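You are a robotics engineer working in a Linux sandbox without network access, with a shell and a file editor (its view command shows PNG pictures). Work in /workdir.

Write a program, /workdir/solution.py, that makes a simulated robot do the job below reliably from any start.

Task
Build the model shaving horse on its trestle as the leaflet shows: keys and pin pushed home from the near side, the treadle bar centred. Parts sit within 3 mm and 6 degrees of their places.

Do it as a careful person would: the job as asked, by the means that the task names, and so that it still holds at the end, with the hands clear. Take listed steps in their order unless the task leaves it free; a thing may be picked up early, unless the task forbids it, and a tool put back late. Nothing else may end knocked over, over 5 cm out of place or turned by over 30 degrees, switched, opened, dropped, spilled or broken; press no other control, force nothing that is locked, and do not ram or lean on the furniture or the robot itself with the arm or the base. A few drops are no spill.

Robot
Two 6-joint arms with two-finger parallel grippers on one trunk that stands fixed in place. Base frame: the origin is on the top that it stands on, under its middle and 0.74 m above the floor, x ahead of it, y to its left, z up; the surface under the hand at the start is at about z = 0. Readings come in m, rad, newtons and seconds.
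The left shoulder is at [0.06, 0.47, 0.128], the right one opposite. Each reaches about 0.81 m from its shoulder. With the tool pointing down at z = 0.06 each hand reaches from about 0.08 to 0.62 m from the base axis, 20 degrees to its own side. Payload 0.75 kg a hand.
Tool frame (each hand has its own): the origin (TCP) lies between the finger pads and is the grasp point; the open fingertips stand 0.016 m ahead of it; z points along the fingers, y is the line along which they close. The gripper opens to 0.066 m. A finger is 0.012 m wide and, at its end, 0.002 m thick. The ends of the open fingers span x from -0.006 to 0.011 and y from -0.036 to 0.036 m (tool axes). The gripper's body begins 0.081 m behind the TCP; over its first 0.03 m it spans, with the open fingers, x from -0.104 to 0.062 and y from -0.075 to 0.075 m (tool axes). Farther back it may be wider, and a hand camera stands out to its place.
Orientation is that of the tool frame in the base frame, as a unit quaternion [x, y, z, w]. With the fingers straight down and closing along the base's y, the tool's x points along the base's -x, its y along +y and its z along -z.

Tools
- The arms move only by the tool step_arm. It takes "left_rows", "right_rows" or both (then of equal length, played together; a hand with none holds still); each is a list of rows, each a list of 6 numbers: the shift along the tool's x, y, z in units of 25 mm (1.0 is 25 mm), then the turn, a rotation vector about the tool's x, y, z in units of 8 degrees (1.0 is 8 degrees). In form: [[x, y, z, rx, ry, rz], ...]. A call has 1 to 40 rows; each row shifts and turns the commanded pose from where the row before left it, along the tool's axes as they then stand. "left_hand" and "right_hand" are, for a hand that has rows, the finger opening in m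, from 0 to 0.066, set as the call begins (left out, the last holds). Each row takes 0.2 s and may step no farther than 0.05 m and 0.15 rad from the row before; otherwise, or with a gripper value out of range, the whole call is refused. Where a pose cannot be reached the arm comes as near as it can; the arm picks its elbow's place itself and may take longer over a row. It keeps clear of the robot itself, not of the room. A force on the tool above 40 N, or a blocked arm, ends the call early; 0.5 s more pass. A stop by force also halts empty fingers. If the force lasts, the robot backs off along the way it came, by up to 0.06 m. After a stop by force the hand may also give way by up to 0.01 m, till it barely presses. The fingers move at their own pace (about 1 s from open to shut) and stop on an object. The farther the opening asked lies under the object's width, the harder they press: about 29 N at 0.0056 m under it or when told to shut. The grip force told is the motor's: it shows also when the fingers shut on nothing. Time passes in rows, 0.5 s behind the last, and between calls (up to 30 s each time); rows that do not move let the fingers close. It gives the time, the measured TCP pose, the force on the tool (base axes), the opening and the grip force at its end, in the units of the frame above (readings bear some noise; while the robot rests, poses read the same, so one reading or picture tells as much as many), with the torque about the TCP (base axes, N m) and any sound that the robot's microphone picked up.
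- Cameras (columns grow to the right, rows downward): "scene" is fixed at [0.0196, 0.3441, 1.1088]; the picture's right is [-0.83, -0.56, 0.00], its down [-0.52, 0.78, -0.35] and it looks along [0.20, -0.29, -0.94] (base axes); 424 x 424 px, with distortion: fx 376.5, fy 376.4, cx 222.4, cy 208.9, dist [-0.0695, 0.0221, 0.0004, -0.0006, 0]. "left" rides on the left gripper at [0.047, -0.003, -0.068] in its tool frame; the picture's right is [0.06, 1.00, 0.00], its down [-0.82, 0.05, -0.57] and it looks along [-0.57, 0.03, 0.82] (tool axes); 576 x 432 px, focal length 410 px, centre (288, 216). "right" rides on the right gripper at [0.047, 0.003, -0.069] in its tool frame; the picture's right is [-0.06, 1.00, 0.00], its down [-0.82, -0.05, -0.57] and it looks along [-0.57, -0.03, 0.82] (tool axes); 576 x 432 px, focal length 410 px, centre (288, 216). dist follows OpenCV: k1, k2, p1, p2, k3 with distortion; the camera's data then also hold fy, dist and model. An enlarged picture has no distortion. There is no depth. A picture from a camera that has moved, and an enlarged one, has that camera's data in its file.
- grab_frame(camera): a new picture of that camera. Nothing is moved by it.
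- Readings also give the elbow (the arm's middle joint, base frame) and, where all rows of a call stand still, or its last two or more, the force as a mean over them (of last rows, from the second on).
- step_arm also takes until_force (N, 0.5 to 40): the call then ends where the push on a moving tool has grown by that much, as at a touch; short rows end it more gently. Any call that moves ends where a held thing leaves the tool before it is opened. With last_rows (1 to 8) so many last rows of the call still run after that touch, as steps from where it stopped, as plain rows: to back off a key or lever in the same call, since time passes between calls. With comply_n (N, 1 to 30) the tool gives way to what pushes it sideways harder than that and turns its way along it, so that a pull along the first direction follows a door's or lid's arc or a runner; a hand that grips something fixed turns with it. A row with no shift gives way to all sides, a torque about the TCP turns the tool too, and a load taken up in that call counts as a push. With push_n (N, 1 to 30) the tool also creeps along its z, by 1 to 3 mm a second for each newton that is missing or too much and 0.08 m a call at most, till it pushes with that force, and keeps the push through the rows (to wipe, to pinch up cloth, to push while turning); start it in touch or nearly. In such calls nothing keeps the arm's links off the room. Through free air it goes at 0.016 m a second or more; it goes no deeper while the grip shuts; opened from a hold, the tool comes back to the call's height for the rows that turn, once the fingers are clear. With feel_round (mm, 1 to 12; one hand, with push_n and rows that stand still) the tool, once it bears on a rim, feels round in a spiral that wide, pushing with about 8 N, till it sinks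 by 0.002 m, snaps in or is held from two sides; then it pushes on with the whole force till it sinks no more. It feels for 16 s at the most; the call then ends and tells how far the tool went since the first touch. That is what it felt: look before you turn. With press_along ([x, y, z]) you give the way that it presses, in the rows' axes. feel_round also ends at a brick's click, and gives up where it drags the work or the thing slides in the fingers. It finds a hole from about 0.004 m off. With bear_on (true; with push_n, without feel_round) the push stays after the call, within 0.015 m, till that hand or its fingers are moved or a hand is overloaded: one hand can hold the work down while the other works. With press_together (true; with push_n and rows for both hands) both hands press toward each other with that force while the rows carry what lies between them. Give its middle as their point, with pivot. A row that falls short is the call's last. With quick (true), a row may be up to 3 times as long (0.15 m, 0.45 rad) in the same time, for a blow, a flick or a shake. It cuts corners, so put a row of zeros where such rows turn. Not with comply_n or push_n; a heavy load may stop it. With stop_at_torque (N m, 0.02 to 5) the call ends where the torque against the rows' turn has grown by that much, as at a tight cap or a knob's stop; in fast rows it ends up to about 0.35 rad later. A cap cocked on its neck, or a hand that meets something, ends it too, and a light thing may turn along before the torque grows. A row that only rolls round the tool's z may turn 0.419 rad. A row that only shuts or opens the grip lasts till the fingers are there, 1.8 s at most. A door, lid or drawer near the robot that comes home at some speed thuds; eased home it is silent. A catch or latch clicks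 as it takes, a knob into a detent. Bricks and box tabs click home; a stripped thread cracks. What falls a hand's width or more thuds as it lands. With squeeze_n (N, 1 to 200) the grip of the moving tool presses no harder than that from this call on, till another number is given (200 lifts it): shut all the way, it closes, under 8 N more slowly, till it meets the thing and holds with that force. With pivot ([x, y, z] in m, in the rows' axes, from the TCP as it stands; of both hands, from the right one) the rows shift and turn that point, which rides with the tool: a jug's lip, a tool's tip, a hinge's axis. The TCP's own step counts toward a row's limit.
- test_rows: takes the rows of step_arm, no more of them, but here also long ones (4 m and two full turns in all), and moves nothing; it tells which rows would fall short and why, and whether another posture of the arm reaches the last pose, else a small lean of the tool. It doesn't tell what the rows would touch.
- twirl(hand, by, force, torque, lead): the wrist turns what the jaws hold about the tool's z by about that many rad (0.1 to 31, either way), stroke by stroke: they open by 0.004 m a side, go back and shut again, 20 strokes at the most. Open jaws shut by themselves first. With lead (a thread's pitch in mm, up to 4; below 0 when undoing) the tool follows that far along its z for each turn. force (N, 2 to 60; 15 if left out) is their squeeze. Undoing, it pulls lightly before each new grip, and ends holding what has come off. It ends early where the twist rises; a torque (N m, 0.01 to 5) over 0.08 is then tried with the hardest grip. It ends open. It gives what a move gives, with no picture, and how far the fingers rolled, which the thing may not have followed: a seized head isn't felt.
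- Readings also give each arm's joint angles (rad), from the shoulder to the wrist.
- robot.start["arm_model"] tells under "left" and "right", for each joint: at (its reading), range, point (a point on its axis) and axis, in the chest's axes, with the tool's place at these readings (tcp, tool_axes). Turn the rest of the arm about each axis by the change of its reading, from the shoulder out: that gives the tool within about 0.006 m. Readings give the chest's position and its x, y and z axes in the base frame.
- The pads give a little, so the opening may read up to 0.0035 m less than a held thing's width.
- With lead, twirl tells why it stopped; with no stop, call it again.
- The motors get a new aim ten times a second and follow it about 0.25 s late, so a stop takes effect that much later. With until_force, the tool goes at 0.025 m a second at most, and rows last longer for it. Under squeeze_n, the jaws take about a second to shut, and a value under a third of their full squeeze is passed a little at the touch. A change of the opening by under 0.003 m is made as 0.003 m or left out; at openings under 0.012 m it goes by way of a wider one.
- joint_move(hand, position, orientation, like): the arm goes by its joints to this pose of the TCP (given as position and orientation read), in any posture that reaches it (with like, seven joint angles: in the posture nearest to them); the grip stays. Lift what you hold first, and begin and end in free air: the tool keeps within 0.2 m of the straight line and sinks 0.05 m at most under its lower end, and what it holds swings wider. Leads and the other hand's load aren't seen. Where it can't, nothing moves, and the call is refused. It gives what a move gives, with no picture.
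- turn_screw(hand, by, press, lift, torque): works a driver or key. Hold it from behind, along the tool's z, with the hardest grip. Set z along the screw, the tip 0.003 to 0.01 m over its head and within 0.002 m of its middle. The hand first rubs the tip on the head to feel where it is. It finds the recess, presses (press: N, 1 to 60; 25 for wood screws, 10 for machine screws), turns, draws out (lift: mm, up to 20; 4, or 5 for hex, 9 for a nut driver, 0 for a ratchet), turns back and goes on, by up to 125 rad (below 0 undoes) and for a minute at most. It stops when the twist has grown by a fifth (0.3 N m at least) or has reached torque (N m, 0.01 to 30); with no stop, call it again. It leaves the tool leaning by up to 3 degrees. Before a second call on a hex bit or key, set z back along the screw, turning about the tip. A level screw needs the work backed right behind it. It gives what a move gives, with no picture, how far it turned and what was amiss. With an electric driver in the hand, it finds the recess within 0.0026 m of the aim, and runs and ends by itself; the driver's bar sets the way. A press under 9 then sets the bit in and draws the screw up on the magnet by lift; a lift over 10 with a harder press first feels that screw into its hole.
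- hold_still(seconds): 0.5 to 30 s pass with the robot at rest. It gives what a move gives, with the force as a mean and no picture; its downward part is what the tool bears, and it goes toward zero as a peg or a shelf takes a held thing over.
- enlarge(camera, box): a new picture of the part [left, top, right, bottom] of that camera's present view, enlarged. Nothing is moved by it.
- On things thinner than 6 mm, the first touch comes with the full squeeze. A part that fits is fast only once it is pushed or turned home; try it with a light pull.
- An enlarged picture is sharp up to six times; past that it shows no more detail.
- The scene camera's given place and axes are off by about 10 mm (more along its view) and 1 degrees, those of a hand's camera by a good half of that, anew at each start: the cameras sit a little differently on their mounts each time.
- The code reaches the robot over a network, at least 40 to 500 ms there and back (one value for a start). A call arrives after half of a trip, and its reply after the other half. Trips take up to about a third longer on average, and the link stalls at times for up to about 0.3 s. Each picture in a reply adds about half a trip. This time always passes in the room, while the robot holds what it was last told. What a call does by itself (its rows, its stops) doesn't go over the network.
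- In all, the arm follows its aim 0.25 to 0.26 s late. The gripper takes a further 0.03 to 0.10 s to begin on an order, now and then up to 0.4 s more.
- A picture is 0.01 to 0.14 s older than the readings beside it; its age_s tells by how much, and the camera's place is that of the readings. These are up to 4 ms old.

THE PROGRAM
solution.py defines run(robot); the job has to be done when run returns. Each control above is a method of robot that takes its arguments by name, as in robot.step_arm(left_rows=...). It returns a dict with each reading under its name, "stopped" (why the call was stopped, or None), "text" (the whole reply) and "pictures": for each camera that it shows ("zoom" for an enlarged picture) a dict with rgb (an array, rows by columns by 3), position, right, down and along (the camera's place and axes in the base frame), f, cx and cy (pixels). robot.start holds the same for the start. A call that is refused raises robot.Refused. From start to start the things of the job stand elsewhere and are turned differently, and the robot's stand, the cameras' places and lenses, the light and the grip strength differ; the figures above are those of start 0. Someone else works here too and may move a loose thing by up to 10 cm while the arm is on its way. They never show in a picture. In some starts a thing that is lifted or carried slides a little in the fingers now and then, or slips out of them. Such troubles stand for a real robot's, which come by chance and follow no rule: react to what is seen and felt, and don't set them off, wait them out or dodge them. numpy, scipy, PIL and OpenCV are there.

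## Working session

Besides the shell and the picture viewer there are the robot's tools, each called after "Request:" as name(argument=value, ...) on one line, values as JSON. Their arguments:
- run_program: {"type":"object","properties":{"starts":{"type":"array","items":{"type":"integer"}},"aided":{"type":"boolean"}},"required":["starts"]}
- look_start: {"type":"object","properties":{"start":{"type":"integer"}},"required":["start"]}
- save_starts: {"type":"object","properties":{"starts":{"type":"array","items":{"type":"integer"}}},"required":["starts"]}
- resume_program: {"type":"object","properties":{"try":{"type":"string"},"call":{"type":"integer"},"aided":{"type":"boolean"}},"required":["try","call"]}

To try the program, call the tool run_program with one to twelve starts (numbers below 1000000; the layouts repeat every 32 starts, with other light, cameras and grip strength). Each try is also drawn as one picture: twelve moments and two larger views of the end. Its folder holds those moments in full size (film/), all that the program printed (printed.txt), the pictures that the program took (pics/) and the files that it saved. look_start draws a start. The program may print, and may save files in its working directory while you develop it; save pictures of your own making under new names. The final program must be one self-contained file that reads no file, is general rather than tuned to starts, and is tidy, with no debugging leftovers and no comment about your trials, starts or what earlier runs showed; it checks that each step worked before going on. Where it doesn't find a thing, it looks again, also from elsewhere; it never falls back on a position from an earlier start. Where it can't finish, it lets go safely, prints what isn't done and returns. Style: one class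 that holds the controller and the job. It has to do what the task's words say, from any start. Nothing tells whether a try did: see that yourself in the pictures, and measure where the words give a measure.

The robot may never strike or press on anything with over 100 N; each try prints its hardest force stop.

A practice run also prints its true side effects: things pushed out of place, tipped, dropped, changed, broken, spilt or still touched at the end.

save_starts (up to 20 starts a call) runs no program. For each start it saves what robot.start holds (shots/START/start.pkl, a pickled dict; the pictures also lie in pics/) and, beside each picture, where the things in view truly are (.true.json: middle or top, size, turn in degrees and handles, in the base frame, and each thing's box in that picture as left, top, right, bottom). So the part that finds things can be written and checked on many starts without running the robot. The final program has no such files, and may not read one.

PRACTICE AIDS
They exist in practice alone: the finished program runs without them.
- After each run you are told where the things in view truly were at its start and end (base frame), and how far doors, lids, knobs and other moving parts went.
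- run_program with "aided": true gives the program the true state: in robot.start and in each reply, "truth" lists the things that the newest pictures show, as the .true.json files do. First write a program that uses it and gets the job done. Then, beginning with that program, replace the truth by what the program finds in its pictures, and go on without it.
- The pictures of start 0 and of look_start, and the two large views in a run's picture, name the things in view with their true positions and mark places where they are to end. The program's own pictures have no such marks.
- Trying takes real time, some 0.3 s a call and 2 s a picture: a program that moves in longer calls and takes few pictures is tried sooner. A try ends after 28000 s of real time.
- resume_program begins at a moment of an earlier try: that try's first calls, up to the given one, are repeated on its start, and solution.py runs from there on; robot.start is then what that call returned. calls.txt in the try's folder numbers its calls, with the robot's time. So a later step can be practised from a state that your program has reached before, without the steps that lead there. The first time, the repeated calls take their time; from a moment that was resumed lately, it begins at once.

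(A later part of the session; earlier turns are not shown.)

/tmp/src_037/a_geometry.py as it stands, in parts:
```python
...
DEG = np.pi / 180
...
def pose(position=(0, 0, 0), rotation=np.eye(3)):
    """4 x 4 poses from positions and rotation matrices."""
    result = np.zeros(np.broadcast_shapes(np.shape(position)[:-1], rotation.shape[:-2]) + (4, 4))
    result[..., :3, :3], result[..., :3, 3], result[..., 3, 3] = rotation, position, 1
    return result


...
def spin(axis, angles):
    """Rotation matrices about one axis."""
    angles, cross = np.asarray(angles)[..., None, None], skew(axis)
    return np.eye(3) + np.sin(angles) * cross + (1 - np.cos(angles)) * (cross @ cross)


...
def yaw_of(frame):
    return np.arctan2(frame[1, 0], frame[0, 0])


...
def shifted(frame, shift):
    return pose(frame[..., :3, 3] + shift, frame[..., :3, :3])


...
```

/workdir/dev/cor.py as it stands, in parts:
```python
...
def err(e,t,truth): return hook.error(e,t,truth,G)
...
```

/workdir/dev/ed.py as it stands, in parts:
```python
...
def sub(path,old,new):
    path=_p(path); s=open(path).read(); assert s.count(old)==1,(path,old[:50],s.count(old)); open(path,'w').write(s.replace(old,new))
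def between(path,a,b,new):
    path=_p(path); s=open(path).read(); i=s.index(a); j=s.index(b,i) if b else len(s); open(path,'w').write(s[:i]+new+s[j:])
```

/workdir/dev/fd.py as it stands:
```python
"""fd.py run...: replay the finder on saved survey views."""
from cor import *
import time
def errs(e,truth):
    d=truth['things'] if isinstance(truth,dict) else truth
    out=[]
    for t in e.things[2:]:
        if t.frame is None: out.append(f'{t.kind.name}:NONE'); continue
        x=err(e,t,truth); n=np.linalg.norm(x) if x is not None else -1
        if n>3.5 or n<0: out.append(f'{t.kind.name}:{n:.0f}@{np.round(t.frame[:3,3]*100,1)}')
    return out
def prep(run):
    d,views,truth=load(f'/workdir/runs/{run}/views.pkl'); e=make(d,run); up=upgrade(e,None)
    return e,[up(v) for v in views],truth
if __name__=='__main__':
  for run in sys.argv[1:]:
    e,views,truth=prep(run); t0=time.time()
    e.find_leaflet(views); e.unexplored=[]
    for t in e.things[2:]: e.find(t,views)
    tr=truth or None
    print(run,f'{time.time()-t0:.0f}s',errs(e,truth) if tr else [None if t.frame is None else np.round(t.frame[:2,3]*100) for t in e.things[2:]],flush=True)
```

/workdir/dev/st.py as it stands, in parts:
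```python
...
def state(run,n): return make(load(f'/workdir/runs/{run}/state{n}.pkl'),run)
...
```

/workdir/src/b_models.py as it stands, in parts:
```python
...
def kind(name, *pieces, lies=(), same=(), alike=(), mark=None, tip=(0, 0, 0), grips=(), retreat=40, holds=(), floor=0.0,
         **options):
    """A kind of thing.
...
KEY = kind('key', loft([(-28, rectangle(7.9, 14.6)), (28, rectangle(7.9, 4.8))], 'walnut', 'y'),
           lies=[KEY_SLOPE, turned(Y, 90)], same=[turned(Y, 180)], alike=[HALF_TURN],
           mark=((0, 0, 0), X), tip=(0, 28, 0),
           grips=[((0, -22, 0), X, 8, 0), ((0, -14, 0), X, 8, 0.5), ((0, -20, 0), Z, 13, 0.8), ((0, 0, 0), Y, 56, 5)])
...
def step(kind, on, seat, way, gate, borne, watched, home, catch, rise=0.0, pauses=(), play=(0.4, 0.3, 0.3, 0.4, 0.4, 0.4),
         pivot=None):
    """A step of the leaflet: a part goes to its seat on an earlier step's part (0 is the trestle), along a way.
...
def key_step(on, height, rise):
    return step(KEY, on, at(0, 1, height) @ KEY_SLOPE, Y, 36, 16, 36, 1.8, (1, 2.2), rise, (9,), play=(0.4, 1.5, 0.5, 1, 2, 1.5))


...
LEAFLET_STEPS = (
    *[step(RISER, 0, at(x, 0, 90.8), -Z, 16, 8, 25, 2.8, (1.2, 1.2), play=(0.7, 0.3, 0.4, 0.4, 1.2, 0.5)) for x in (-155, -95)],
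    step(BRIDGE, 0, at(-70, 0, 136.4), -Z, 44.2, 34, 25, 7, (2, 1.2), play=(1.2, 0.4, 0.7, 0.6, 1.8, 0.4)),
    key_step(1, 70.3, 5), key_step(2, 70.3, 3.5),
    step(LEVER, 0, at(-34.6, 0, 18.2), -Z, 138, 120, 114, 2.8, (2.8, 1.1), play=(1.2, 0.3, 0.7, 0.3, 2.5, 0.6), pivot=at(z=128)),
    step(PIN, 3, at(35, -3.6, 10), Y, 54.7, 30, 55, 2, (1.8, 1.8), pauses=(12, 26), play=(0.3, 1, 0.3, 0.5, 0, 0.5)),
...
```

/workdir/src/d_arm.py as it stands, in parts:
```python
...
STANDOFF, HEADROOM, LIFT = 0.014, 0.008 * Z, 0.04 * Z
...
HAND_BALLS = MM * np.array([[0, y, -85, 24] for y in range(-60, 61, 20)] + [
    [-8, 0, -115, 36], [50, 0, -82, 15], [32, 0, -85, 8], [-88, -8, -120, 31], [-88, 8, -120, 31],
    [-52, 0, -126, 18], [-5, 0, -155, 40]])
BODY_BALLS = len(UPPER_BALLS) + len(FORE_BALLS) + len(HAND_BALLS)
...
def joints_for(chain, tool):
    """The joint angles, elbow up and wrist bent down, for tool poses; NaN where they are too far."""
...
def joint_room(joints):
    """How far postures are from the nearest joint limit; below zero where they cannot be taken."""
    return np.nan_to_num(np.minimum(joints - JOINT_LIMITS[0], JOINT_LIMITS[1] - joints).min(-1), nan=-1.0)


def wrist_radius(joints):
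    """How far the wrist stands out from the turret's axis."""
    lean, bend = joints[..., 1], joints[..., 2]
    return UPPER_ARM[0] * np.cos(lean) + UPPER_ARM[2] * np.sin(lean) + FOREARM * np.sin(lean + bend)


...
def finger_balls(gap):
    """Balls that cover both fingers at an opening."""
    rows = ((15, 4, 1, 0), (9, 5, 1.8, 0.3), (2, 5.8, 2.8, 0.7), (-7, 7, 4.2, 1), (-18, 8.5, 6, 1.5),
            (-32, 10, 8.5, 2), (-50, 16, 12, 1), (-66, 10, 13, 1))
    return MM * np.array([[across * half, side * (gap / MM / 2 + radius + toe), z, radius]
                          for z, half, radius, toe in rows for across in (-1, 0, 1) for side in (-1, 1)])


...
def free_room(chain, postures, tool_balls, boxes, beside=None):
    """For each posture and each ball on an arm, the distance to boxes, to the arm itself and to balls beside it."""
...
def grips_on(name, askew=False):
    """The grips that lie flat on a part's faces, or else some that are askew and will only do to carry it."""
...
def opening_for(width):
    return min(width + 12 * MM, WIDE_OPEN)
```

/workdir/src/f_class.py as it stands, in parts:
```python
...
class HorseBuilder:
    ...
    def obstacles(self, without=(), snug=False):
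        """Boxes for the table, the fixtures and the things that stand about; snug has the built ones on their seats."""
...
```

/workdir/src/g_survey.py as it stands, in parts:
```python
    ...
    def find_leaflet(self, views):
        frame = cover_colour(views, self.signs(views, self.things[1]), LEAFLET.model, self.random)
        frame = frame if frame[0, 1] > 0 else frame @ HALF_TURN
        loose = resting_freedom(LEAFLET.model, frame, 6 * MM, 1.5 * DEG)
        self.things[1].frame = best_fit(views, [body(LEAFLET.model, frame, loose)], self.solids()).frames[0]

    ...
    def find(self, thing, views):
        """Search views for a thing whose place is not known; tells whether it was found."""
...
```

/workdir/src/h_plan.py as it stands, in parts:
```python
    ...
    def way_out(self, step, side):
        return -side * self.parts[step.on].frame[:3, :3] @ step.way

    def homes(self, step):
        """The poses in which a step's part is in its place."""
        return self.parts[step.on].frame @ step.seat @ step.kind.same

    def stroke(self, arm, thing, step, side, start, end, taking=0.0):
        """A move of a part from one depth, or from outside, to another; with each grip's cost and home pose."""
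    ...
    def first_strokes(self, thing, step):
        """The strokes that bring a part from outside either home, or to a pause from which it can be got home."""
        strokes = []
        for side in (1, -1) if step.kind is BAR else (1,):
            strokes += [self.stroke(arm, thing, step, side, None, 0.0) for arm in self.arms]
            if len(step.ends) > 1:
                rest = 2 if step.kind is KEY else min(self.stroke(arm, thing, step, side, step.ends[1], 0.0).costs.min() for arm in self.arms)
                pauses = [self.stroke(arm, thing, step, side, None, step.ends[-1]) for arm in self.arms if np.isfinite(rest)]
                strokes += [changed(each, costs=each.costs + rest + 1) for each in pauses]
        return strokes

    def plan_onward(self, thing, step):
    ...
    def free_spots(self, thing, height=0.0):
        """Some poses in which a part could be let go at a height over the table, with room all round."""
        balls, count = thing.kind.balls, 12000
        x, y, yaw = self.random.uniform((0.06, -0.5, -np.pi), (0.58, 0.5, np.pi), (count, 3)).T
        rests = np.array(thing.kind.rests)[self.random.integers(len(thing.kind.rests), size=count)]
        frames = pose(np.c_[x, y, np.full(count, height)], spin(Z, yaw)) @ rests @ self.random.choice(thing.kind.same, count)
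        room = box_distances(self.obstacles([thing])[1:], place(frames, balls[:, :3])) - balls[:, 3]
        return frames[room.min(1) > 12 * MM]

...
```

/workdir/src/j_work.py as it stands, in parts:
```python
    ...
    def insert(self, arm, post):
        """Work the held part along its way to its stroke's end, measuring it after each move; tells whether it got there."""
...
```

```bash
cd /workdir; cat > /tmp/a.py <<'E'
import sys; sys.path.insert(0,'/workdir/dev')
from fd import *
e,views,truth=prep('038_start185')
for t in (truth['things'] if isinstance(truth,dict) else truth): print(t['name'],np.round(np.array(t['centre'])*100,1),t.get('yaw'),t.get('tilt'))
ims=[v.rgb for v in views[:12]]
ims=[cv2.resize(i,(432,324)) for i in ims]
cv2.imwrite('/tmp/m.png',np.concatenate([np.concatenate(ims[i:i+4],1) for i in (0,4,8)],0)[...,::-1])
E
OMP_NUM_THREADS=1 timeout 200 python3 /tmp/a.py
```

```text
model trestle [28.8  2.6  6.4] 105.0 0
cherry riser [27.2 35.3  2.5] 1.0 67
cherry riser [9.7 4.9 4.5] 141.0 0
slotted bridge [23.4 42.4  1. ] -86.0 0
maple lever [34.3 29.8 10.5] -101.0 0
walnut horse head [  8.3 -11.1   1.1] 104.0 0
brass pivot pin [ 22.9 -22.1   1.6] -90.0 90
walnut treadle bar [ 23.2 -26.3   1.6] -90.0 90
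tapered walnut key [ 29.5 -30.6   0.5] -46.0 5
tapered walnut key [ 39.7 -34.5   0.5] 135.0 5
tapered walnut key [ 34.1 -41.7   0.5] -148.0 5
cherry seat board [  1.8 -32.    0.7] 82.0 0
green leather seat pad [ 8.9 30.5  0.8] 72.0 0
slotted block [35.4 35.7  1.2] -101.0 0
pin rest [ 23.2 -30.5   0.7] -90.0 0
leaflet [ 54.1 -20.8  13.3] -89.0 0
```

View /tmp/m.png

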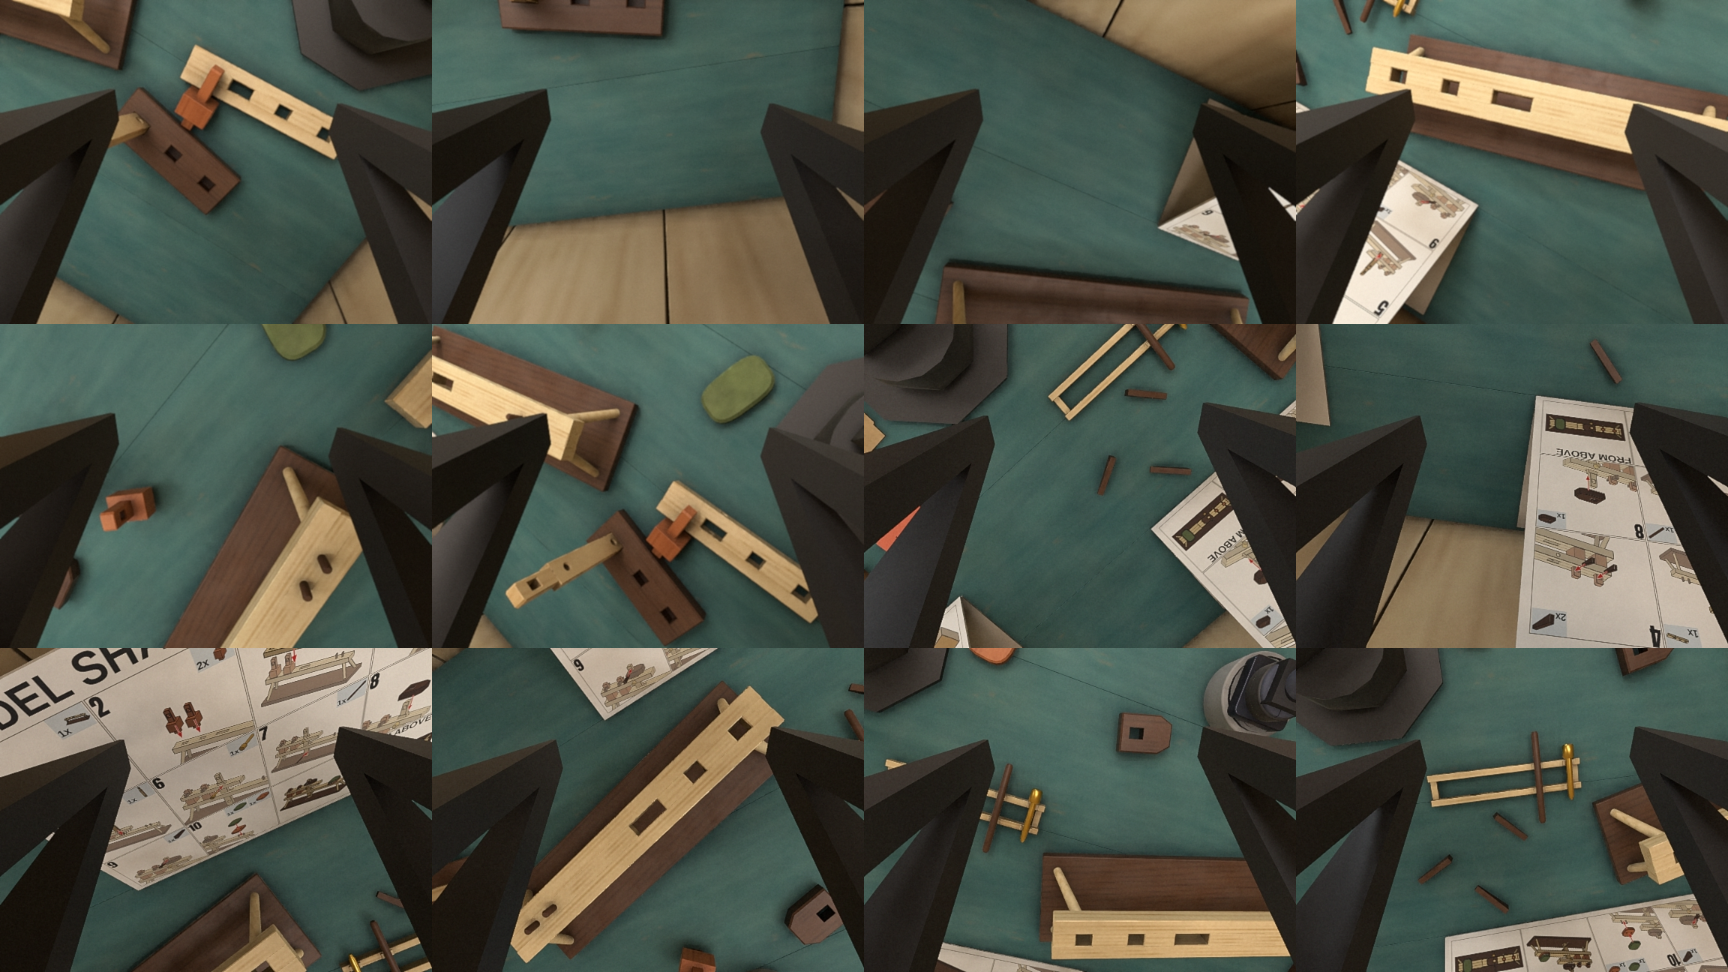

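```bash
cd /workdir; cat > dev/fm.py <<'E'
"""fm.py run...: merits of the finder's results."""
from fd import *
import inspect as I
for run in sys.argv[1:]:
    e,views,truth=prep(run); t0=time.time()
    e.find_leaflet(views); e.unexplored=[]; o=[]
    for t in e.things[2:]:
        got={}
        def tr(f,ev,a):
            if f.f_code.co_name!='find': return None
            def loc(f,ev,a):
                if ev=='return': got['m']=f.f_locals['best']
                return loc
            f.f_trace_lines=False
            return loc
        sys.settrace(tr); e.find(t,views); sys.settrace(None)
        if t.frame is None: o.append(t.kind.name[:3]+':--'); continue
        x=err(e,t,truth); n=np.linalg.norm(x) if x is not None else -1
        o.append(f"{t.kind.name[:3]}:{got['m']*100:.0f}"+(f'(!{n:.0f})' if n>5 else ''))
    print(run,' '.join(o),flush=True)
E
cd dev; (OMP_NUM_THREADS=1 timeout 3000 python3 fm.py 038_start185 037_start153 038_start164 038_start178 038_start179 038_start180 038_start187 038_start190 038_start191 037_start152 037_start154 037_start155 037_start156 037_start157 036_start128 036_start130 036_start135 036_start138 036_start139 036_start141 036_start142 036_start143 035_start102 035_start133 034_start104 033_start97 > /tmp/fm.txt 2>&1 &) ; cd ..; W=170 ./lg 038_start191 850 1000 | cut -c1-170 | head -70
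```

```text
851 find_trestle #143 sh 0.78 [41.8 3.8] 78.4 (11s)
851 < build (221s)
851 > build 9
852 === checkpoint 852 head
852 > inspect head:loose@[39.4 -26. 0.1]
855 locate #144 sh 0.80 col 0.67 m 190 d [-0.2 0.4 0.][-0.1 -0.1 0.1] arm [0.2 -0.4 -0.4][0.4 0.5 -0.1] 
855 locate #145 sh 0.43 col 0.53 m 46 d [0.1 0.1 0.][-0.1 0. -0.] arm [-0.1 -0.1 -1.1][0.1 0.1 0.] 
855 < inspect 
855 plan head:loose@[39.4 -26. 0.1] R cost 4.7 at [-7.5 0. 17.1] z [-0.5 -0.2 -0.9] w 48 side 1 end 0 
855 > pick R head:loose@[39.4 -26. 0.1]
858 locate #146 sh 0.85 col 0.85 m 152 d [0.7 -0.2 0.][-0.1 0.1 -0.2] arm [-0.7 0.1 -0.5][0.5 -0.4 -0.] 
860 approach R left [0.1 0.4 0.6][0.1 -0. -0.1] 
861 glide R by [-9.3 -3. -16.7] left [-1. -0.6 0.9][-0. -0.1 0.1] 
862 locate #147 sh 0.85 col 0.84 m 158 d [0. 0.2 -0.1][0.1 -0.1 0.] arm [-0. -0. 0.2][-0. 0. 0.] 
864 approach R left [-0.1 0.3 -0.1][-0. -0.1 0.3] 
867 squeeze gap 46.7 
868 glide R by [0. 0. 40.] left [-1.1 -1.1 1.][0.1 0.1 -0.2] 
869 fit_grip sh 0.81 gain 0.16 gap 46.7 [-0.2 0. -0.5][-0.1 -0.4 0.2]#148 
869 < pick (10s)
873 look_on eyes [16.2 16.2 1.2] [-8.5 14.7 0.9] (12s)
875 > insert R
881 A #149 sh 0.73/0.79 [303. 229. 233.][263. 539. 480.] arm [-1. 0. -0.7][0.1 0.2 0.] grip [-0.1 -0. 0.][0.1 0.3 0.] creep 1.9 
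881 depth 64.0 off [0.6 0.7 -0.] ang [0.9 -0.2 0.8] ERR [-0.6 -1.8 0.3] 
883 approach R left [0.8 0.1 -1.5][-0.1 -0. 0.1] 
885 approach R left [0.7 0. 0.4][0. -0. 0.] 
891 A #150 sh 0.75/0.81 [315. 267. 237.][271. 488. 551.] arm [0.4 -0.1 0.1][0.1 -0.1 -0.] grip [-0. -0. 0.][-0. -0.1 0.1] creep 0.7 
891 depth 48.5 off [-0.4 -0.1 0.] ang [0. -0.2 0.1] ERR [0.3 -2.3 -0.3] 
892 glide R by [-0. -0. -9.5] left [-0.8 -0.9 1.1][0.3 0.2 -0.2] 
894 A #151 sh 0.74/0.77 [286. 174.][251. 534.] arm [-0.6 -0.2 -0.1][0. -0. 0.1] grip [-0. 0. 0.][-0. 0. -0.1] creep 0.0 
894 depth 37.7 off [-1.3 0.4 0.] ang [-0.6 -1.1 0.8] ERR [-0.2 -1.4 -0.1] 
895 glide R by [0.9 1.1 -15.1] left [1. 0.5 -2.4][-0.3 0.2 -0.1] 
897 A #152 sh 0.76/0.81 [281. 183.][262. 483.] arm [-0.1 -0.2 0.3][0. 0.1 -0.] grip [-0. 0. 0.][-0.1 0.1 -0.] creep 0.0 
897 depth 25.3 off [-0.1 0.6 -0.] ang [0. 0.6 -0.3] ERR [-0.1 -1.1 0.3] 
898 glide R by [0.6 -0.3 -14.9] left [-0.5 -0.8 -0.5][-0. -0.1 0.1] 
900 A #153 sh 0.74/0.82 [240. 209.][242. 454.] arm [-0.1 -0.3 -0.2][-0.2 -0. 0.1] grip [-0.1 -0. -0.][0.1 0. 0.] creep 0.0 
900 depth 10.5 off [0.2 0.1 -0.] ang [-0.1 -0.2 0.2] ERR [-0.9 -1.1 -0.4] 
901 glide R by [0.1 -0.3 -14.5] left [-0.2 0.1 -3.5][-0.6 0.3 -0.] 
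903 A #154 sh 0.74/0.81 [240. 206.][227. 395.] arm [-0.2 -0.1 0.2][-0.1 0.1 0.1] grip [-0. 0. -0.1][0. -0.4 -0.1] creep 0.0 
903 depth 0.0 off [-0.2 -0.1 0.] ang [-0.1 -0.1 0.1] ERR [-0.4 -1.2 -0.] 
903 < insert (46s)
903 depth 0.0 off [-0.2 -0.1 0.] ang [-0.1 -0.1 0.1] ERR [-0.4 -1.2 -0.] 
903 > release R started
907 glide R by [-4.3 -19.3 34.8] left [0.3 -0.2 -2.5][-0. 0.3 -0.3] 
907 < release 
909 find_depth #155 sh 0.80 [160. 244.] depth 0.1 
909 depth 0.1 off [-0.1 -0.2 0.] ang [-0.1 0.1 0.3] ERR [-0.6 -1.1 0.4] 
909 check head:built@[41.4 1.7 16.7] depth 0.1 
909 < build (87s)
909 > build 10
910 === checkpoint 910 key
921 find_trestle #156 sh 0.80 [41.9 3.8] 78.2 (12s)
922 === checkpoint 922 key
932 find_trestle #157 sh 0.80 [41.9 3.8] 78.2 (9s)
933 === checkpoint 933 key
943 find_trestle #158 sh 0.80 [41.9 3.8] 78.2 (10s)
944 === checkpoint 944 key
954 find_trestle #159 sh 0.80 [41.9 3.8] 78.2 (8s)
955 === checkpoint 955 key
965 find_trestle #160 sh 0.80 [41.9 3.8] 78.2 (7s)
966 === checkpoint 966 key
976 find_trestle #161 sh 0.81 [41.9 3.8] 78.2 (7s)
977 === checkpoint 977 key
987 find_trestle #162 sh 0.80 [41.9 3.8] 78.2 (8s)
988 === checkpoint 988 key
998 find_trestle #163 sh 0.80 [41.9 3.8] 78.3 (8s)
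999 === checkpoint 999 key
999 stopped
999 END
```

```bash
cd /workdir; cat src/f_class.py
```

```text
# ---------------------------------------------------------------- the controller and the job

class HorseBuilder:
    """Drives both arms, keeps track of where everything is, and builds the model."""

    def __init__(self, robot):
        self.robot = robot
        self.random = np.random.default_rng(0)
        self.arms = [self.new_arm(name, side) for name, side in zip(HANDS, (-1, 1))]
        self.things = [Record(kind=each, frame=None, state='loose', failures=0, pinches=0) for each in KIT]
        self.trestle = self.things[0]
        self.trestle.state = 'built'
        self.parts = [self.trestle] + [None] * len(LEAFLET_STEPS)
        self.walls = np.array([0.62, 0.555])
        self.unexplored = [box((0.2, -2, 0), (2, 2, 0.2)), box((-1, -0.33, 0), (2, 0.33, 0.2)),
                           box((0.49, -2, 0), (2, 0.2, 0.27))]
        self.take_readings(robot.start, True)

    @property
    def built(self):
        return [part for part in self.parts if part and part.state == 'built']

    # ------------------------------------------------------------ moving

    def new_arm(self, name, side):
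        drawn = Record(side=side, base=pose((0.06, -side * 0.47, 0.128)), offsets=np.zeros(6), flange=np.eye(4))
        arm = Record(name=name, side=side, drawn=drawn, chain=changed(drawn, flange=at(x=3.3)), fix=np.eye(4),
                     doubt=1.0, load=None, way=np.ones(6), slack=np.zeros((2, 6)), troubles=[])
        arm.mount = inverse(read_tool(self.robot.start, name) @ arm.chain.flange) @ make_view(
            self.robot.start['pictures'][name]).frame
        return arm

    def take_readings(self, reply, reset):
        for arm in self.arms:
            tool, joints = read_tool(reply, arm.name), np.array(reply[f'{arm.name}_joint angles'])[JOINT_SLOTS]
            rates, miss = tool_rates(arm.drawn, joints)[:3], tool[:3, 3] - tool_at(arm.drawn, joints)[:3, 3]
            arm.joints = joints + rates.T @ np.linalg.solve(rates @ rates.T + 0.04 * np.eye(3), miss)
            arm.gap, arm.reading = reply[f'{arm.name}_finger_gap'], list(reply[f'{arm.name}_joint angles'])
            if reset:
                arm.command, arm.aim = tool, arm.joints

    @staticmethod
    def tool(arm):
        """Where an arm's tool truly is, as far as is known."""
        return arm.fix @ tool_at(arm.chain, arm.joints)

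    @staticmethod
    def posture(arm, tool):
        return joints_for(arm.chain, inverse(arm.fix) @ tool)

    def other(self, arm):
        return self.arms[arm is self.arms[0]]

    @staticmethod
    def lag(arm, joints, resting=False):
        """By how much friction and weight leave each joint off its command: the way that it last moved, or so that it stays."""
        reach = length(place(inverse(arm.drawn.base) @ tool_at(arm.drawn, joints), -0.08 * Z)[:2])
        back, forth = arm.slack + [[0.003, 0.012 + 0.06 * reach, 0.015, 0.003, 0.003, 0.003],
                                   [-0.003, 0.002, -0.004, -0.003, -0.003, -0.003]]
        return forth + (back - forth) * (NO_CREEP if resting else arm.way < 0)

    @staticmethod
    def learn_lag(arm, start):
        """Take what an arm in free air lacks of its aim, coming from a posture, as a lesson about its joints' friction."""
        miss = np.clip(arm.joints - arm.aim, -0.02, 0.02)
        telling = ((arm.joints - start) * arm.way > 0.0015) | (miss * arm.way < 0)
        miss *= np.clip(np.abs(miss) / 0.006, 0.5, 0.9) * telling
        arm.slack = np.clip(arm.slack + miss * [arm.way < 0, arm.way > 0], -0.03, 0.03)
        arm.aim = arm.aim + miss

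    def command_for(self, arm, joints, resting):
        return tool_at(arm.drawn, np.minimum(joints - self.lag(arm, joints, resting), WAIST_STOP))

    def rows_to(self, arm, joints, resting=False):
        """The rows that take an arm's command to where it brings the joints to a posture."""
        twist, rows = twist_between(arm.command, self.command_for(arm, joints, resting)), []
        count = int(max(length(twist[:3]) / 0.049, length(twist[3:]) / 0.147)) + 1
        for _ in range(count):
            back = arm.command[:3, :3].T
            rows.append(np.r_[back @ twist[:3] / 0.025, back @ twist[3:] / (8 * DEG)] / count)
            arm.command = nudged(arm.command, twist / count)
        return rows

    def follow(self, arm, postures, opening=None, rest=3, **options):
        """Lead an arm through postures, one to a row, and ease off so that it does not creep on; tells whether nothing stopped it."""
        rows = []
        for joints in postures:
            change = joints - arm.aim
            arm.way, arm.aim = np.where(np.abs(change) > 1e-4, np.sign(change), arm.way), joints
            rows += self.rows_to(arm, joints)
        rows += [np.zeros(6)] * rest + self.rows_to(arm, arm.aim, True)
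        if opening is not None:
            options[f'{arm.name}_hand'] = float(np.clip(opening, 0, WIDE_OPEN))
        for batch in np.array_split(rows, (len(rows) + 39) // 40):
            reply = self.robot.step_arm(**{f'{arm.name}_rows': batch.tolist()}, **options)
            self.take_readings(reply, bool(reply['stopped']))
            if 'leant on' in reply['text']:
                arm.troubles.append(arm.joints)
            if reply['stopped'] or 'out of reach' in reply['text']:
                arm.troubles.append(arm.joints)
                if not reply['stopped']:
                    self.renew_command(arm)
                return False
        return True

    def glide(self, arm, tool, pace=0.008):
        """Move a tool straight to a pose, by what it lacks of it; tells whether nothing stopped it."""
        start = self.tool(arm)
        twist = twist_between(start, tool)
        count = int(max(length(twist[:3]) / pace, length(twist[3:]) / 0.04)) + 1
        changes = self.posture(arm, np.array([nudged(start, twist * (k + 1) / count) for k in range(count)])) - arm.joints
        if not np.abs(changes).max() < 1.5:
            return False
        changes[:, (np.abs(changes).max(0) < 0.0015) & (changes[-1] * arm.way < 0)] = 0
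        return self.follow(arm, arm.joints + np.clip(arm.aim - arm.joints, -0.004, 0.004) + changes)

    def approach(self, arm, tool, way, free=True):
        """Back off a little and come to a pose along a way, so that the joints' friction acts the same each time."""
        goal = self.posture(arm, tool)
        run = goal - self.posture(arm, shifted(tool, -5 * MM * way))
        if not np.abs(np.r_[run, goal - arm.joints]).max() < 0.5:
            return False
        run = np.sign(np.where(np.abs(run) > 0.001, run, arm.way)) * np.maximum(np.abs(run), RUN_UP)
        for postures in (line_of(arm.joints, goal - run, 0.02), goal - run * np.linspace(0.75, 0, 4)[:, None]):
            start = arm.joints
            if not self.follow(arm, postures):
                return False
            if free:
                self.learn_lag(arm, start)
        return True

    def settle(self, arm, tool, way, within=1.2 * MM, tries=4):
        """Come to a pose in free air along a way, and again if the joints' friction leaves too much over."""
        for _ in range(tries):
            if not self.approach(arm, tool, way):
                return False
            if gap_between(self.tool(arm), tool)[0] < within:
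                break
        return True

    def wiggle(self, arm, tool, way, radius):
        """Press toward a pose while circling about it, so that a part finds its way past a rim."""
        shares = np.linspace(0, 1, 25)
        offsets = spin(way, 6 * np.pi * shares) @ unit(np.cross(way, X + Y + Z)) * radius * np.sin(np.pi * shares)[:, None]
        postures = self.posture(arm, shifted(tool, offsets))
        return np.abs(postures - arm.joints).max() < 0.5 and self.follow(arm, postures)

    def relax(self, arm):
        """Stop pressing on whatever holds an arm up."""
        arm.aim = arm.joints
        self.follow(arm, [], rest=0)

    def set_fingers(self, arm, opening):
        self.follow(arm, [], opening, 6)

    def squeeze(self, arm):
        """Shut the fingers, gently till they touch and then firmly; tells whether nothing stopped them."""
        self.relax(arm)
        free = self.follow(arm, [], 0.0, 8, squeeze_n=7)
        return self.follow(arm, [], 0.0 if free else None, 2, squeeze_n=200) and free

    def renew_command(self, arm):
        """Command an arm to where it is, so that its command, which drifts with each row, is known again."""
        arm.aim, command = arm.joints, self.command_for(arm, arm.joints, True)
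        try:
            reply = self.robot.joint_move(hand=arm.name, position=command[:3, 3].tolist(), like=arm.reading,
                                          orientation=Rotation.from_matrix(command[:3, :3]).as_quat().tolist())
        except self.robot.Refused:
            return
        arm.command = command
        self.take_readings(reply, bool(reply['stopped']))

    def standing(self, without=()):
        """The things whose places are known and that are not in a hand."""
        return [thing for thing in self.things
                if thing.frame is not None and thing.state != 'held' and not any(thing is t for t in without)]

    def fixtures(self):
        """Boxes for what stands fast on the table: the walls, the camera's mast, a carton and the arms' bases."""
        front, left = self.walls
        boxes = [box((front, -2, 0), (2, 2, 2)), box((-2, left, 0), (2, 2, 2)),
                 box((-0.02, -0.02, 0), (0.02, 0.02, 1)), box((-0.05, -0.05, 0), (0.05, 0.05, 0.07)),
                 box((0.35, -2, 0), (2, -0.62, 0.3)), box((-1, -2, 0), (2, -0.6, 0.06))]
        for base in (arm.drawn.base for arm in self.arms):
            boxes += [box(-0.108 * Z, -0.108 * Z, base, 0.119), box(-0.1 * Z, -0.013 * Z, base, 0.065),
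                      box((-0.2, -0.06, -0.128), (0, 0.06, -0.045), base)]
        return boxes

    def obstacles(self, without=(), snug=False):
        """Boxes for the table, the fixtures and the things that stand about; snug has the built ones on their seats."""
        boxes = [box((-2, -2, -1), (2, 2, -1.5 * MM)), *self.fixtures(), *self.unexplored]
        for thing in self.standing(without):
            seated = snug and thing.state == 'built' and thing is not self.trestle
            frame = self.homes(thing.stroke.step)[thing.stroke.home] if seated else thing.frame
            boxes += [box(*ends, frame) for ends in thing.kind.model.bounds]
        return boxes

    @staticmethod
    def tool_balls(arm):
        """Balls that cover a hand and what it holds, in the tool's frame."""
        balls = [HAND_BALLS, finger_balls(arm.gap)]
        if arm.load:
            balls.append(np.c_[place(arm.grip, arm.load.kind.balls[:, :3]), arm.load.kind.balls[:, 3]])
        return np.concatenate(balls)

    def balls(self, arm, joints=None):
        return arm_balls(arm.chain, arm.joints if joints is None else joints, self.tool_balls(arm))

    def travel(self, arm, goal, opening=None):
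        """Take an arm to a posture through free air; tells whether it got there."""
        boxes, balls, beside = self.obstacles(), self.tool_balls(arm), self.balls(self.other(arm))
        if opening is not None:
            balls = np.r_[balls, finger_balls(opening)]
        ends = np.array([arm.joints, goal])
        if joint_room(goal) < -0.01:
            return False
        if opening is None and np.abs(goal - arm.joints).max() < 0.04:
            return True
        rooms = free_room(arm.chain, ends, balls, boxes, beside).min(1)

        def is_free(postures):
            nearness = np.abs(postures[:, None] - ends).max(-1)
            wanted = np.minimum(0.025, (rooms - 0.003 + 0.06 * nearness).min(1))
            return (free_room(arm.chain, postures, balls, boxes, beside).min(1) > wanted) & (wrist_radius(postures) > 0.1)

        path = find_path(arm.joints, goal, is_free, self.random)
        if path is None:
            return False
        arm.slack, arm.fix, arm.doubt = arm.slack / 2, np.eye(4), 1.0
        self.renew_command(arm)
        if not self.follow(arm, np.concatenate([line_of(a, b, 0.08) for a, b in zip([arm.joints] + path, path)]), opening):
            return False
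        self.learn_lag(arm, ([ends[0]] + path)[-2])
        return True

    def park(self, arm):
        return self.travel(arm, joints_for(arm.chain, pose((0.33, -arm.side * 0.38, 0.33), hand_axes(arm.side * 20 * DEG, 25 * DEG))))

    # ------------------------------------------------------------ looking

    def look(self, arm, point=None, radius=None):
        """A view from an arm's camera, enlarged to a ball round a point if one is given."""
        camera = self.tool(arm) @ arm.mount
        if point is None:
            picture = self.robot.grab_frame(camera=arm.name)['pictures'][arm.name]
        else:
            whole = Record(frame=camera, **lens_of(self.robot.start['pictures'][arm.name]))
            pixel, depth = project(whole, point)
            half = np.clip(radius / depth * whole.focal / whole.size[1], 1 / 12, 0.5) * whole.size
            pixel = np.clip(pixel, half, whole.size - half)
            picture = self.robot.enlarge(camera=arm.name, box=[int(v) for v in (*(pixel - half), *(pixel + half))])
            picture = picture['pictures']['zoom']
        return self.placed(changed(make_view(picture), arm=arm, arms=[changed(each) for each in self.arms]))

    def placed(self, view):
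        """A view with its camera and both hands where the arms' models put them when it was taken."""
        then = [changed(each, chain=arm.chain) for each, arm in zip(view.arms, self.arms)]
        own, other = then if view.arm is self.arms[0] else then[::-1]
        return changed(view, frame=self.tool(own) @ view.arm.mount, tool=self.tool(own), joints=own.joints, fix=own.fix, doubt=own.doubt,
                       blockers=[(fingers(each.gap, 7 * (each is other)), self.tool(each)) for each in then],
                       balls=arm_balls(other.chain, other.joints, HAND_BALLS))

    def viewpoints(self, arm, point, grid, beside, glances=np.eye(4)):
        """Which of the rows of heading, dip, distance and roll let an arm's camera face a point, but for some glances.

        Gives their numbers, the camera's poses and the postures.
        """
        axes = spin(Z, grid[:, 0]) @ spin(Y, grid[:, 1]) @ spin(X, grid[:, 3])
        cameras = pose(point - axes[:, :, 0] * grid[:, 2:3], axes @ np.c_[Y, Z, X] @ spin(X, -5 * DEG))[:, None] @ glances
        postures = joints_for(arm.chain, cameras @ inverse(arm.mount))
        keep = (joint_room(postures) > 0.03) & (wrist_radius(postures) > 0.11)
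        balls = np.r_[self.tool_balls(arm), finger_balls(WIDE_OPEN)]
        keep[keep] = free_room(arm.chain, postures[keep], balls, self.obstacles(), beside).min(1) > 0.025
        return np.nonzero(keep)[0], cameras[keep], postures[keep]

    def watch(self, arm, point, dip, distance, swings=(0.0,), roll=0.0, subject=None):
        """Point an arm's camera at a point, as nearly in one of the wished ways as there is room for.

        Swings are headings, counted from the arm's own toward the point. Only the subject may stand in the way.
        """
        offsets = np.array(list(itertools.product(np.arange(-60, 61, 20) * DEG, np.arange(-30, 31, 10) * DEG,
                                                  distance * np.array([0, -0.15, 0.15, 0.35]), np.arange(-150, 181, 30) * DEG)))
        grid = np.concatenate([offsets + [self.heading(arm, point) + swing, dip, distance, roll] for swing in swings])
        numbers, cameras, postures = self.viewpoints(arm, point, grid, self.balls(self.other(arm)))
        costs = np.abs(offsets[numbers % len(offsets)]) @ [0.4, 1, 1 / distance, 0.12]
        for model, frame in self.solids([subject]) if subject else ():
            costs += thickness(model, frame, point, cameras[:, :3, 3]) > 0
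        return any(self.travel(arm, postures[k], WIDE_OPEN) for k in np.argsort(costs)[:3])

    @staticmethod
    def heading(arm, point):
        return np.arctan2(*(point - arm.drawn.base[:3, 3])[1::-1])
```

```bash
cd /workdir; cat > dev/why.py <<'E'
"""why.py run n step: what limits the strokes of a step."""
from st import *
def explain(e,arm,thing,grips,frames,lead,top=6,fitting=True):
    tools=frames[:,None]@grips.tools; W=np.broadcast_to(grips.widths,tools.shape[:2]).ravel(); gi=np.broadcast_to(np.arange(len(grips.tools)),tools.shape[:2]).ravel()
    tools=tools.reshape(-1,4,4); boxes=e.obstacles([thing],fitting)
    st=np.stack([tools,tools@thing.kind.retreat,shifted(tools,lead),shifted(tools,lead/2)])
    q=joints_for(arm.chain,st); jr=joint_room(q).min(0); wr=np.nan_to_num(wrist_radius(q)).min(0)
    sm=np.abs(q-q[0]).max((0,-1))<0.9
    ok=np.flatnonzero((jr>-0.15)&(tools[:,2,2]<0.3)); out=[]
    for i in ok:
        rs=[]
        for stage,shut in ((0,False),(1,False),(0,True),(2,True),(3,True)):
            balls=np.r_[HAND_BALLS,finger_balls(W[i] if shut else opening_for(W[i]))]
            r=free_room(arm.chain,q[stage][i],balls,boxes); rs.append((r[:BODY_BALLS].min(),r[BODY_BALLS:].min(),r[:BODY_BALLS].argmin()))
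        rs=np.array(rs); m=min(rs[:,0].min()-.0015,rs[:,1].min(),(jr[i]-.012)/10,(wr[i]-.11))
        out.append((m,i,rs))
    out.sort(key=lambda x:-x[0])
    print(arm.name,len(ok),'reachable')
    for m,i,rs in out[:top]:
        print(f' m{m*1000:.1f} at{grips.tools[gi[i]][:3,3]*1000} z{tools[i,:3,2]} w{W[i]*1000:.0f} jr{jr[i]:.3f} q{q[0,i]} sm{int(sm[i])} body{rs[:,0]*1000} ({int(rs[rs[:,0].argmin(),2])}) fing{rs[:,1]*1000}')
if __name__=='__main__':
    np.set_printoptions(precision=1)
    e=state(sys.argv[1],int(sys.argv[2])); step=LEAFLET_STEPS[int(sys.argv[3])-1]
    th=[t for t in e.things if t.kind is step.kind and t.state!='built'][0]
    print('walls',e.walls*100,'trestle',e.trestle.frame[:2,3]*100,'leaflet',e.things[1].frame[:2,3]*100,yaw_of(e.things[1].frame)/DEG)
    for end in (0,step.ends[-1]):
      for arm in e.arms:
        out=e.way_out(step,1); print('end',end,end=' ')
        explain(e,arm,th,grips_on(th.kind.name),shifted(e.homes(step),out*end),out*(step.gate+STANDOFF-end)+HEADROOM,3)
E
cd dev; OMP_NUM_THREADS=1 timeout 300 python3 why.py 038_start191 910 10; cat /tmp/fm.txt
```

```text
walls [74.7 64.5] trestle [41.8  3.8] leaflet [ 64.7 -17.6] -90.08080308862928
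end 0 left 512 reachable
 m-3.2 at[ 7.9  0.  10.3] z[-0.1 -0.6 -0.8] w56 jr0.280 q[0.7 0.5 1.1 0.6 1.2 1.9] sm1 body[35.7 36.1 35.7 33.7 34.9] (0) fing[ 8.8 29.   4.1  4.  -3.2]
 m-3.2 at[ -7.9   0.  -10.3] z[-0.1 -0.6 -0.8] w56 jr0.280 q[0.7 0.5 1.1 0.6 1.2 1.9] sm1 body[35.7 36.1 35.7 33.7 34.9] (0) fing[ 8.8 29.   4.1  4.  -3.2]
 m-3.2 at[ 7.9  0.  10.3] z[-0.1 -0.6 -0.8] w56 jr0.256 q[ 0.7  0.5  1.1  0.6  1.2 -1.2] sm1 body[35.7 36.1 35.7 33.6 34.9] (0) fing[ 8.8 29.   4.1  4.  -3.2]
end 0 right 476 reachable
 m-3.0 at[-5.  0. 12.] z[ 0.2  0.3 -0.9] w56 jr0.149 q[0.9 0.6 0.9 0.  1.3 2.7] sm1 body[34.3 34.6 34.3 32.9 33.8] (0) fing[ 9.  28.4  4.4  3.8 -3. ]
 m-3.0 at[-5.  0. 12.] z[ 0.2  0.3 -0.9] w56 jr0.079 q[ 0.9  0.6  0.8  0.   1.3 -0.4] sm1 body[34.1 34.5 34.1 32.6 33.6] (0) fing[ 9.  28.4  4.4  3.8 -3. ]
 m-3.0 at[  5.   0. -12.] z[ 0.2  0.3 -0.9] w56 jr0.149 q[0.9 0.6 0.9 0.  1.3 2.7] sm1 body[34.3 34.6 34.3 32.9 33.8] (0) fing[ 9.  28.4  4.4  3.8 -3. ]
end 0.009000000000000001 left 512 reachable
 m-1.1 at[-12.6 -23.4   0. ] z[-0.5 -0.9 -0. ] w13 jr0.054 q[ 0.5  0.9  1.   1.6  1.5 -0.4] sm1 body[16.7 31.6 16.7 18.7 31.2] (17) fing[-0.6  9.9 -1.1 39.1 19.4]
 m-1.1 at[ 12.6 -23.4   0. ] z[-0.5 -0.9 -0. ] w13 jr0.054 q[ 0.5  0.9  1.   1.6  1.5 -0.4] sm1 body[16.7 31.6 16.7 18.7 31.2] (17) fing[-0.6  9.9 -1.1 39.1 19.4]
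 m-1.8 at[-10.1 -22.7   0. ] z[-0.5 -0.9 -0. ] w13 jr0.052 q[ 0.5  0.9  1.   1.6  1.5 -0.4] sm1 body[15.  31.  15.  17.9 31.2] (17) fing[-1.2  9.3 -1.8 37.6 18.8]
end 0.009000000000000001 right 476 reachable
 m-0.8 at[-10.3 -27.9   0. ] z[-0.4  0.9 -0.1] w13 jr0.207 q[ 0.6  0.8  1.   1.5  1.4 -0.3] sm1 body[19.2 27.4 19.2 10.3 25.8] (22) fing[-0.3 27.1 -0.8 40.7 19.8]
 m-0.8 at[ 10.3 -27.9   0. ] z[-0.4  0.9 -0.1] w13 jr0.207 q[ 0.6  0.8  1.   1.5  1.4 -0.3] sm1 body[19.2 27.4 19.2 10.3 25.8] (22) fing[-0.3 27.1 -0.8 40.7 19.8]
 m-0.9 at[-12. -25.   0.] z[-0.2  1.  -0. ] w13 jr0.449 q[ 0.6  0.6  1.4  1.6  1.2 -0.5] sm1 body[ 3.1 17.7  3.1 31.2 16.9] (20) fing[-0.3 16.2 -0.9 40.6 19.8]
```

```bash
cd /workdir; cp -r src /tmp/src_038; cat > /tmp/e.py <<'E'
import sys; sys.path.insert(0,'/workdir/dev')
from ed import *
sub('b_models',"rise, (9,), play","rise, (9, 15), play")
between('h_plan',"            if len(step.ends) > 1:","        return strokes\n","""            for end in step.ends[1:] if step.kind is KEY else step.ends[1:][-1:]:
                rest = 220 * end if step.kind is KEY else min(
                    self.stroke(arm, thing, step, side, step.ends[1], 0.0).costs.min() for arm in self.arms)
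                strokes += [self.stroke(arm, thing, step, side, None, end, rest + 1) for arm in self.arms]
""")
sub('h_plan',"""        rests = np.array(thing.kind.rests)[self.random.integers(len(thing.kind.rests), size=count)]
        frames = pose(np.c_[x, y, np.full(count, height)], spin(Z, yaw)) @ rests @ self.random.choice(thing.kind.same, count)
""","""        frames = pose(np.c_[x, y, np.full(count, height)], spin(Z, yaw)) @ self.random.choice(rests, count)
""")
E
cat dev/ed.py; python3 /tmp/e.py; sed -n 55,66p src/h_plan.py; W=150 ./lg 038_start180 955 1400 '===|DROP|plan|check|STOP|< |TEXT|find' | head -90
```

```text
import os
def _p(path): return '/workdir/'+path if '/' in path or '.' in path else f'/workdir/src/{path}.py'
def sub(path,old,new):
    path=_p(path); s=open(path).read(); assert s.count(old)==1,(path,old[:50],s.count(old)); open(path,'w').write(s.replace(old,new))
def between(path,a,b,new):
    path=_p(path); s=open(path).read(); i=s.index(a); j=s.index(b,i) if b else len(s); open(path,'w').write(s[:i]+new+s[j:])

    def first_strokes(self, thing, step):
        """The strokes that bring a part from outside either home, or to a pause from which it can be got home."""
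        strokes = []
        for side in (1, -1) if step.kind is BAR else (1,):
            strokes += [self.stroke(arm, thing, step, side, None, 0.0) for arm in self.arms]
            for end in step.ends[1:] if step.kind is KEY else step.ends[1:][-1:]:
                rest = 220 * end if step.kind is KEY else min(
                    self.stroke(arm, thing, step, side, step.ends[1], 0.0).costs.min() for arm in self.arms)
                strokes += [self.stroke(arm, thing, step, side, None, end, rest + 1) for arm in self.arms]
        return strokes

955 < pick (13s)
961 FORCED DROP key [22.2 1. 20.5]
965 === checkpoint 965 key
973 find key:loose@[17.2 3.5 0.5] 
973 < search (6s)
979 < inspect 
979 plan key:loose@[17.3 3.5 0.5] NONE 
979 plan_drag L cost 4.1 shift [-2.4 13.8 0.] at [16.5 3.2 2.3] z [-0.1 -0.3 -0.9] (6s)
982 < drag (10s)
983 === checkpoint 983 key
990 find key:loose@[17.3 3.5 0.4] 
990 < search (6s)
993 < inspect 
993 plan key:loose@[17.3 3.5 0.4] NONE 
993 plan_drag L cost 6.2 shift [-1.6 8.9 0.] at [17. 3.6 2.3] z [-0. -0.4 -0.9] (7s)
1006 < drag (21s)
1007 === checkpoint 1007 key
1013 find key:loose@[15.6 10.9 0.5] 
1013 < search 
1016 < inspect 
1016 plan key:loose@[15.6 11. 0.5] L cost 6.6 at [0. -22. 13.] z [0. 0.1 -1.] w 8 side 1 end 0 
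1033 < pick False (11s)
1041 find_trestle #172 sh 0.81 [27.1 -2.8] -90.4 (8s)
1042 === checkpoint 1042 key
1050 find key:loose@[15.4 11.1 0.5] 
1050 < search (6s)
1056 < inspect (6s)
1056 plan key:loose@[15.5 11.1 0.5] L cost 8.3 at [0. -15.7 12.9] z [-0. -0. -1.] w 8 side 1 end 9 
1072 < pick (12s)
1144 < insert False (186s)
1147 STOP stopped in row 5 (left hand): the held thing left the tool; the commanded pose is now the Ad one
1147 TEXT heard: thud
1158 find_trestle #211 sh 0.68 [28.2 -0.1] -92.5 (9s)
1159 === checkpoint 1159 key
1167 find key:loose@[19.7 15.6 0.5] 
1167 < search (6s)
1170 < inspect 
1170 plan key:loose@[19.6 15.6 0.5] L cost 5.2 at [0. -23.7 12.9] z [0. -0. -1.] w 8 side 1 end 0 
1187 < pick False (10s)
1195 find_trestle #216 sh 0.69 [28.3 -0.1] -92.3 (7s)
1196 === checkpoint 1196 key
1204 find key:loose@[19.6 15.6 0.5] 
1204 < search 
1207 < inspect 
1207 plan key:loose@[19.5 15.6 0.5] L cost 6.7 at [0. -23.7 12.9] z [0.1 0. -1.] w 8 side 1 end 0 
1224 < pick False (10s)
1232 find_trestle #221 sh 0.69 [28.3 -0.1] -92.3 
1233 === checkpoint 1233 key
1241 find key:loose@[19.6 15.8 0.5] 
1241 < search 
1244 < inspect 
1244 plan key:loose@[19.6 15.8 0.5] L cost 8.2 at [0. -23.7 12.9] z [0.1 0. -1.] w 8 side 1 end 0 
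1255 < pick False (9s)
1263 find_trestle #226 sh 0.69 [28.3 -0.1] -92.3 (7s)
1264 === checkpoint 1264 key
1272 find key:loose@[19.6 16.1 0.5] 
1272 < search (6s)
1275 < inspect 
1275 plan key:loose@[19.6 16. 0.5] L cost 8.0 at [0. -23.7 12.9] z [0. -0. -1.] w 8 side 1 end 0 
1286 < pick False (8s)
1294 find_trestle #231 sh 0.69 [28.3 -0.1] -92.3 (8s)
1295 === checkpoint 1295 key
1303 find key:loose@[19.6 16. 0.5] 
1303 < search (6s)
1306 < inspect 
1306 plan key:loose@[19.6 16. 0.5] L cost 8.2 at [0. -23.7 12.9] z [0.1 0. -1.] w 8 side 1 end 0 
1315 < pick False (7s)
1323 find_trestle #236 sh 0.69 [28.3 -0.1] -92.3 (9s)
1324 === checkpoint 1324 key
1332 find key:loose@[19.6 16. 0.5] 
1332 < search 
1335 < inspect 
1335 plan key:loose@[19.6 16. 0.5] L cost 8.2 at [0. -23.7 12.9] z [0.1 0. -1.] w 8 side 1 end 0 
1344 < pick False (7s)
1352 find_trestle #241 sh 0.69 [28.3 -0.1] -92.3 (7s)
1352 < build False (558s)
```

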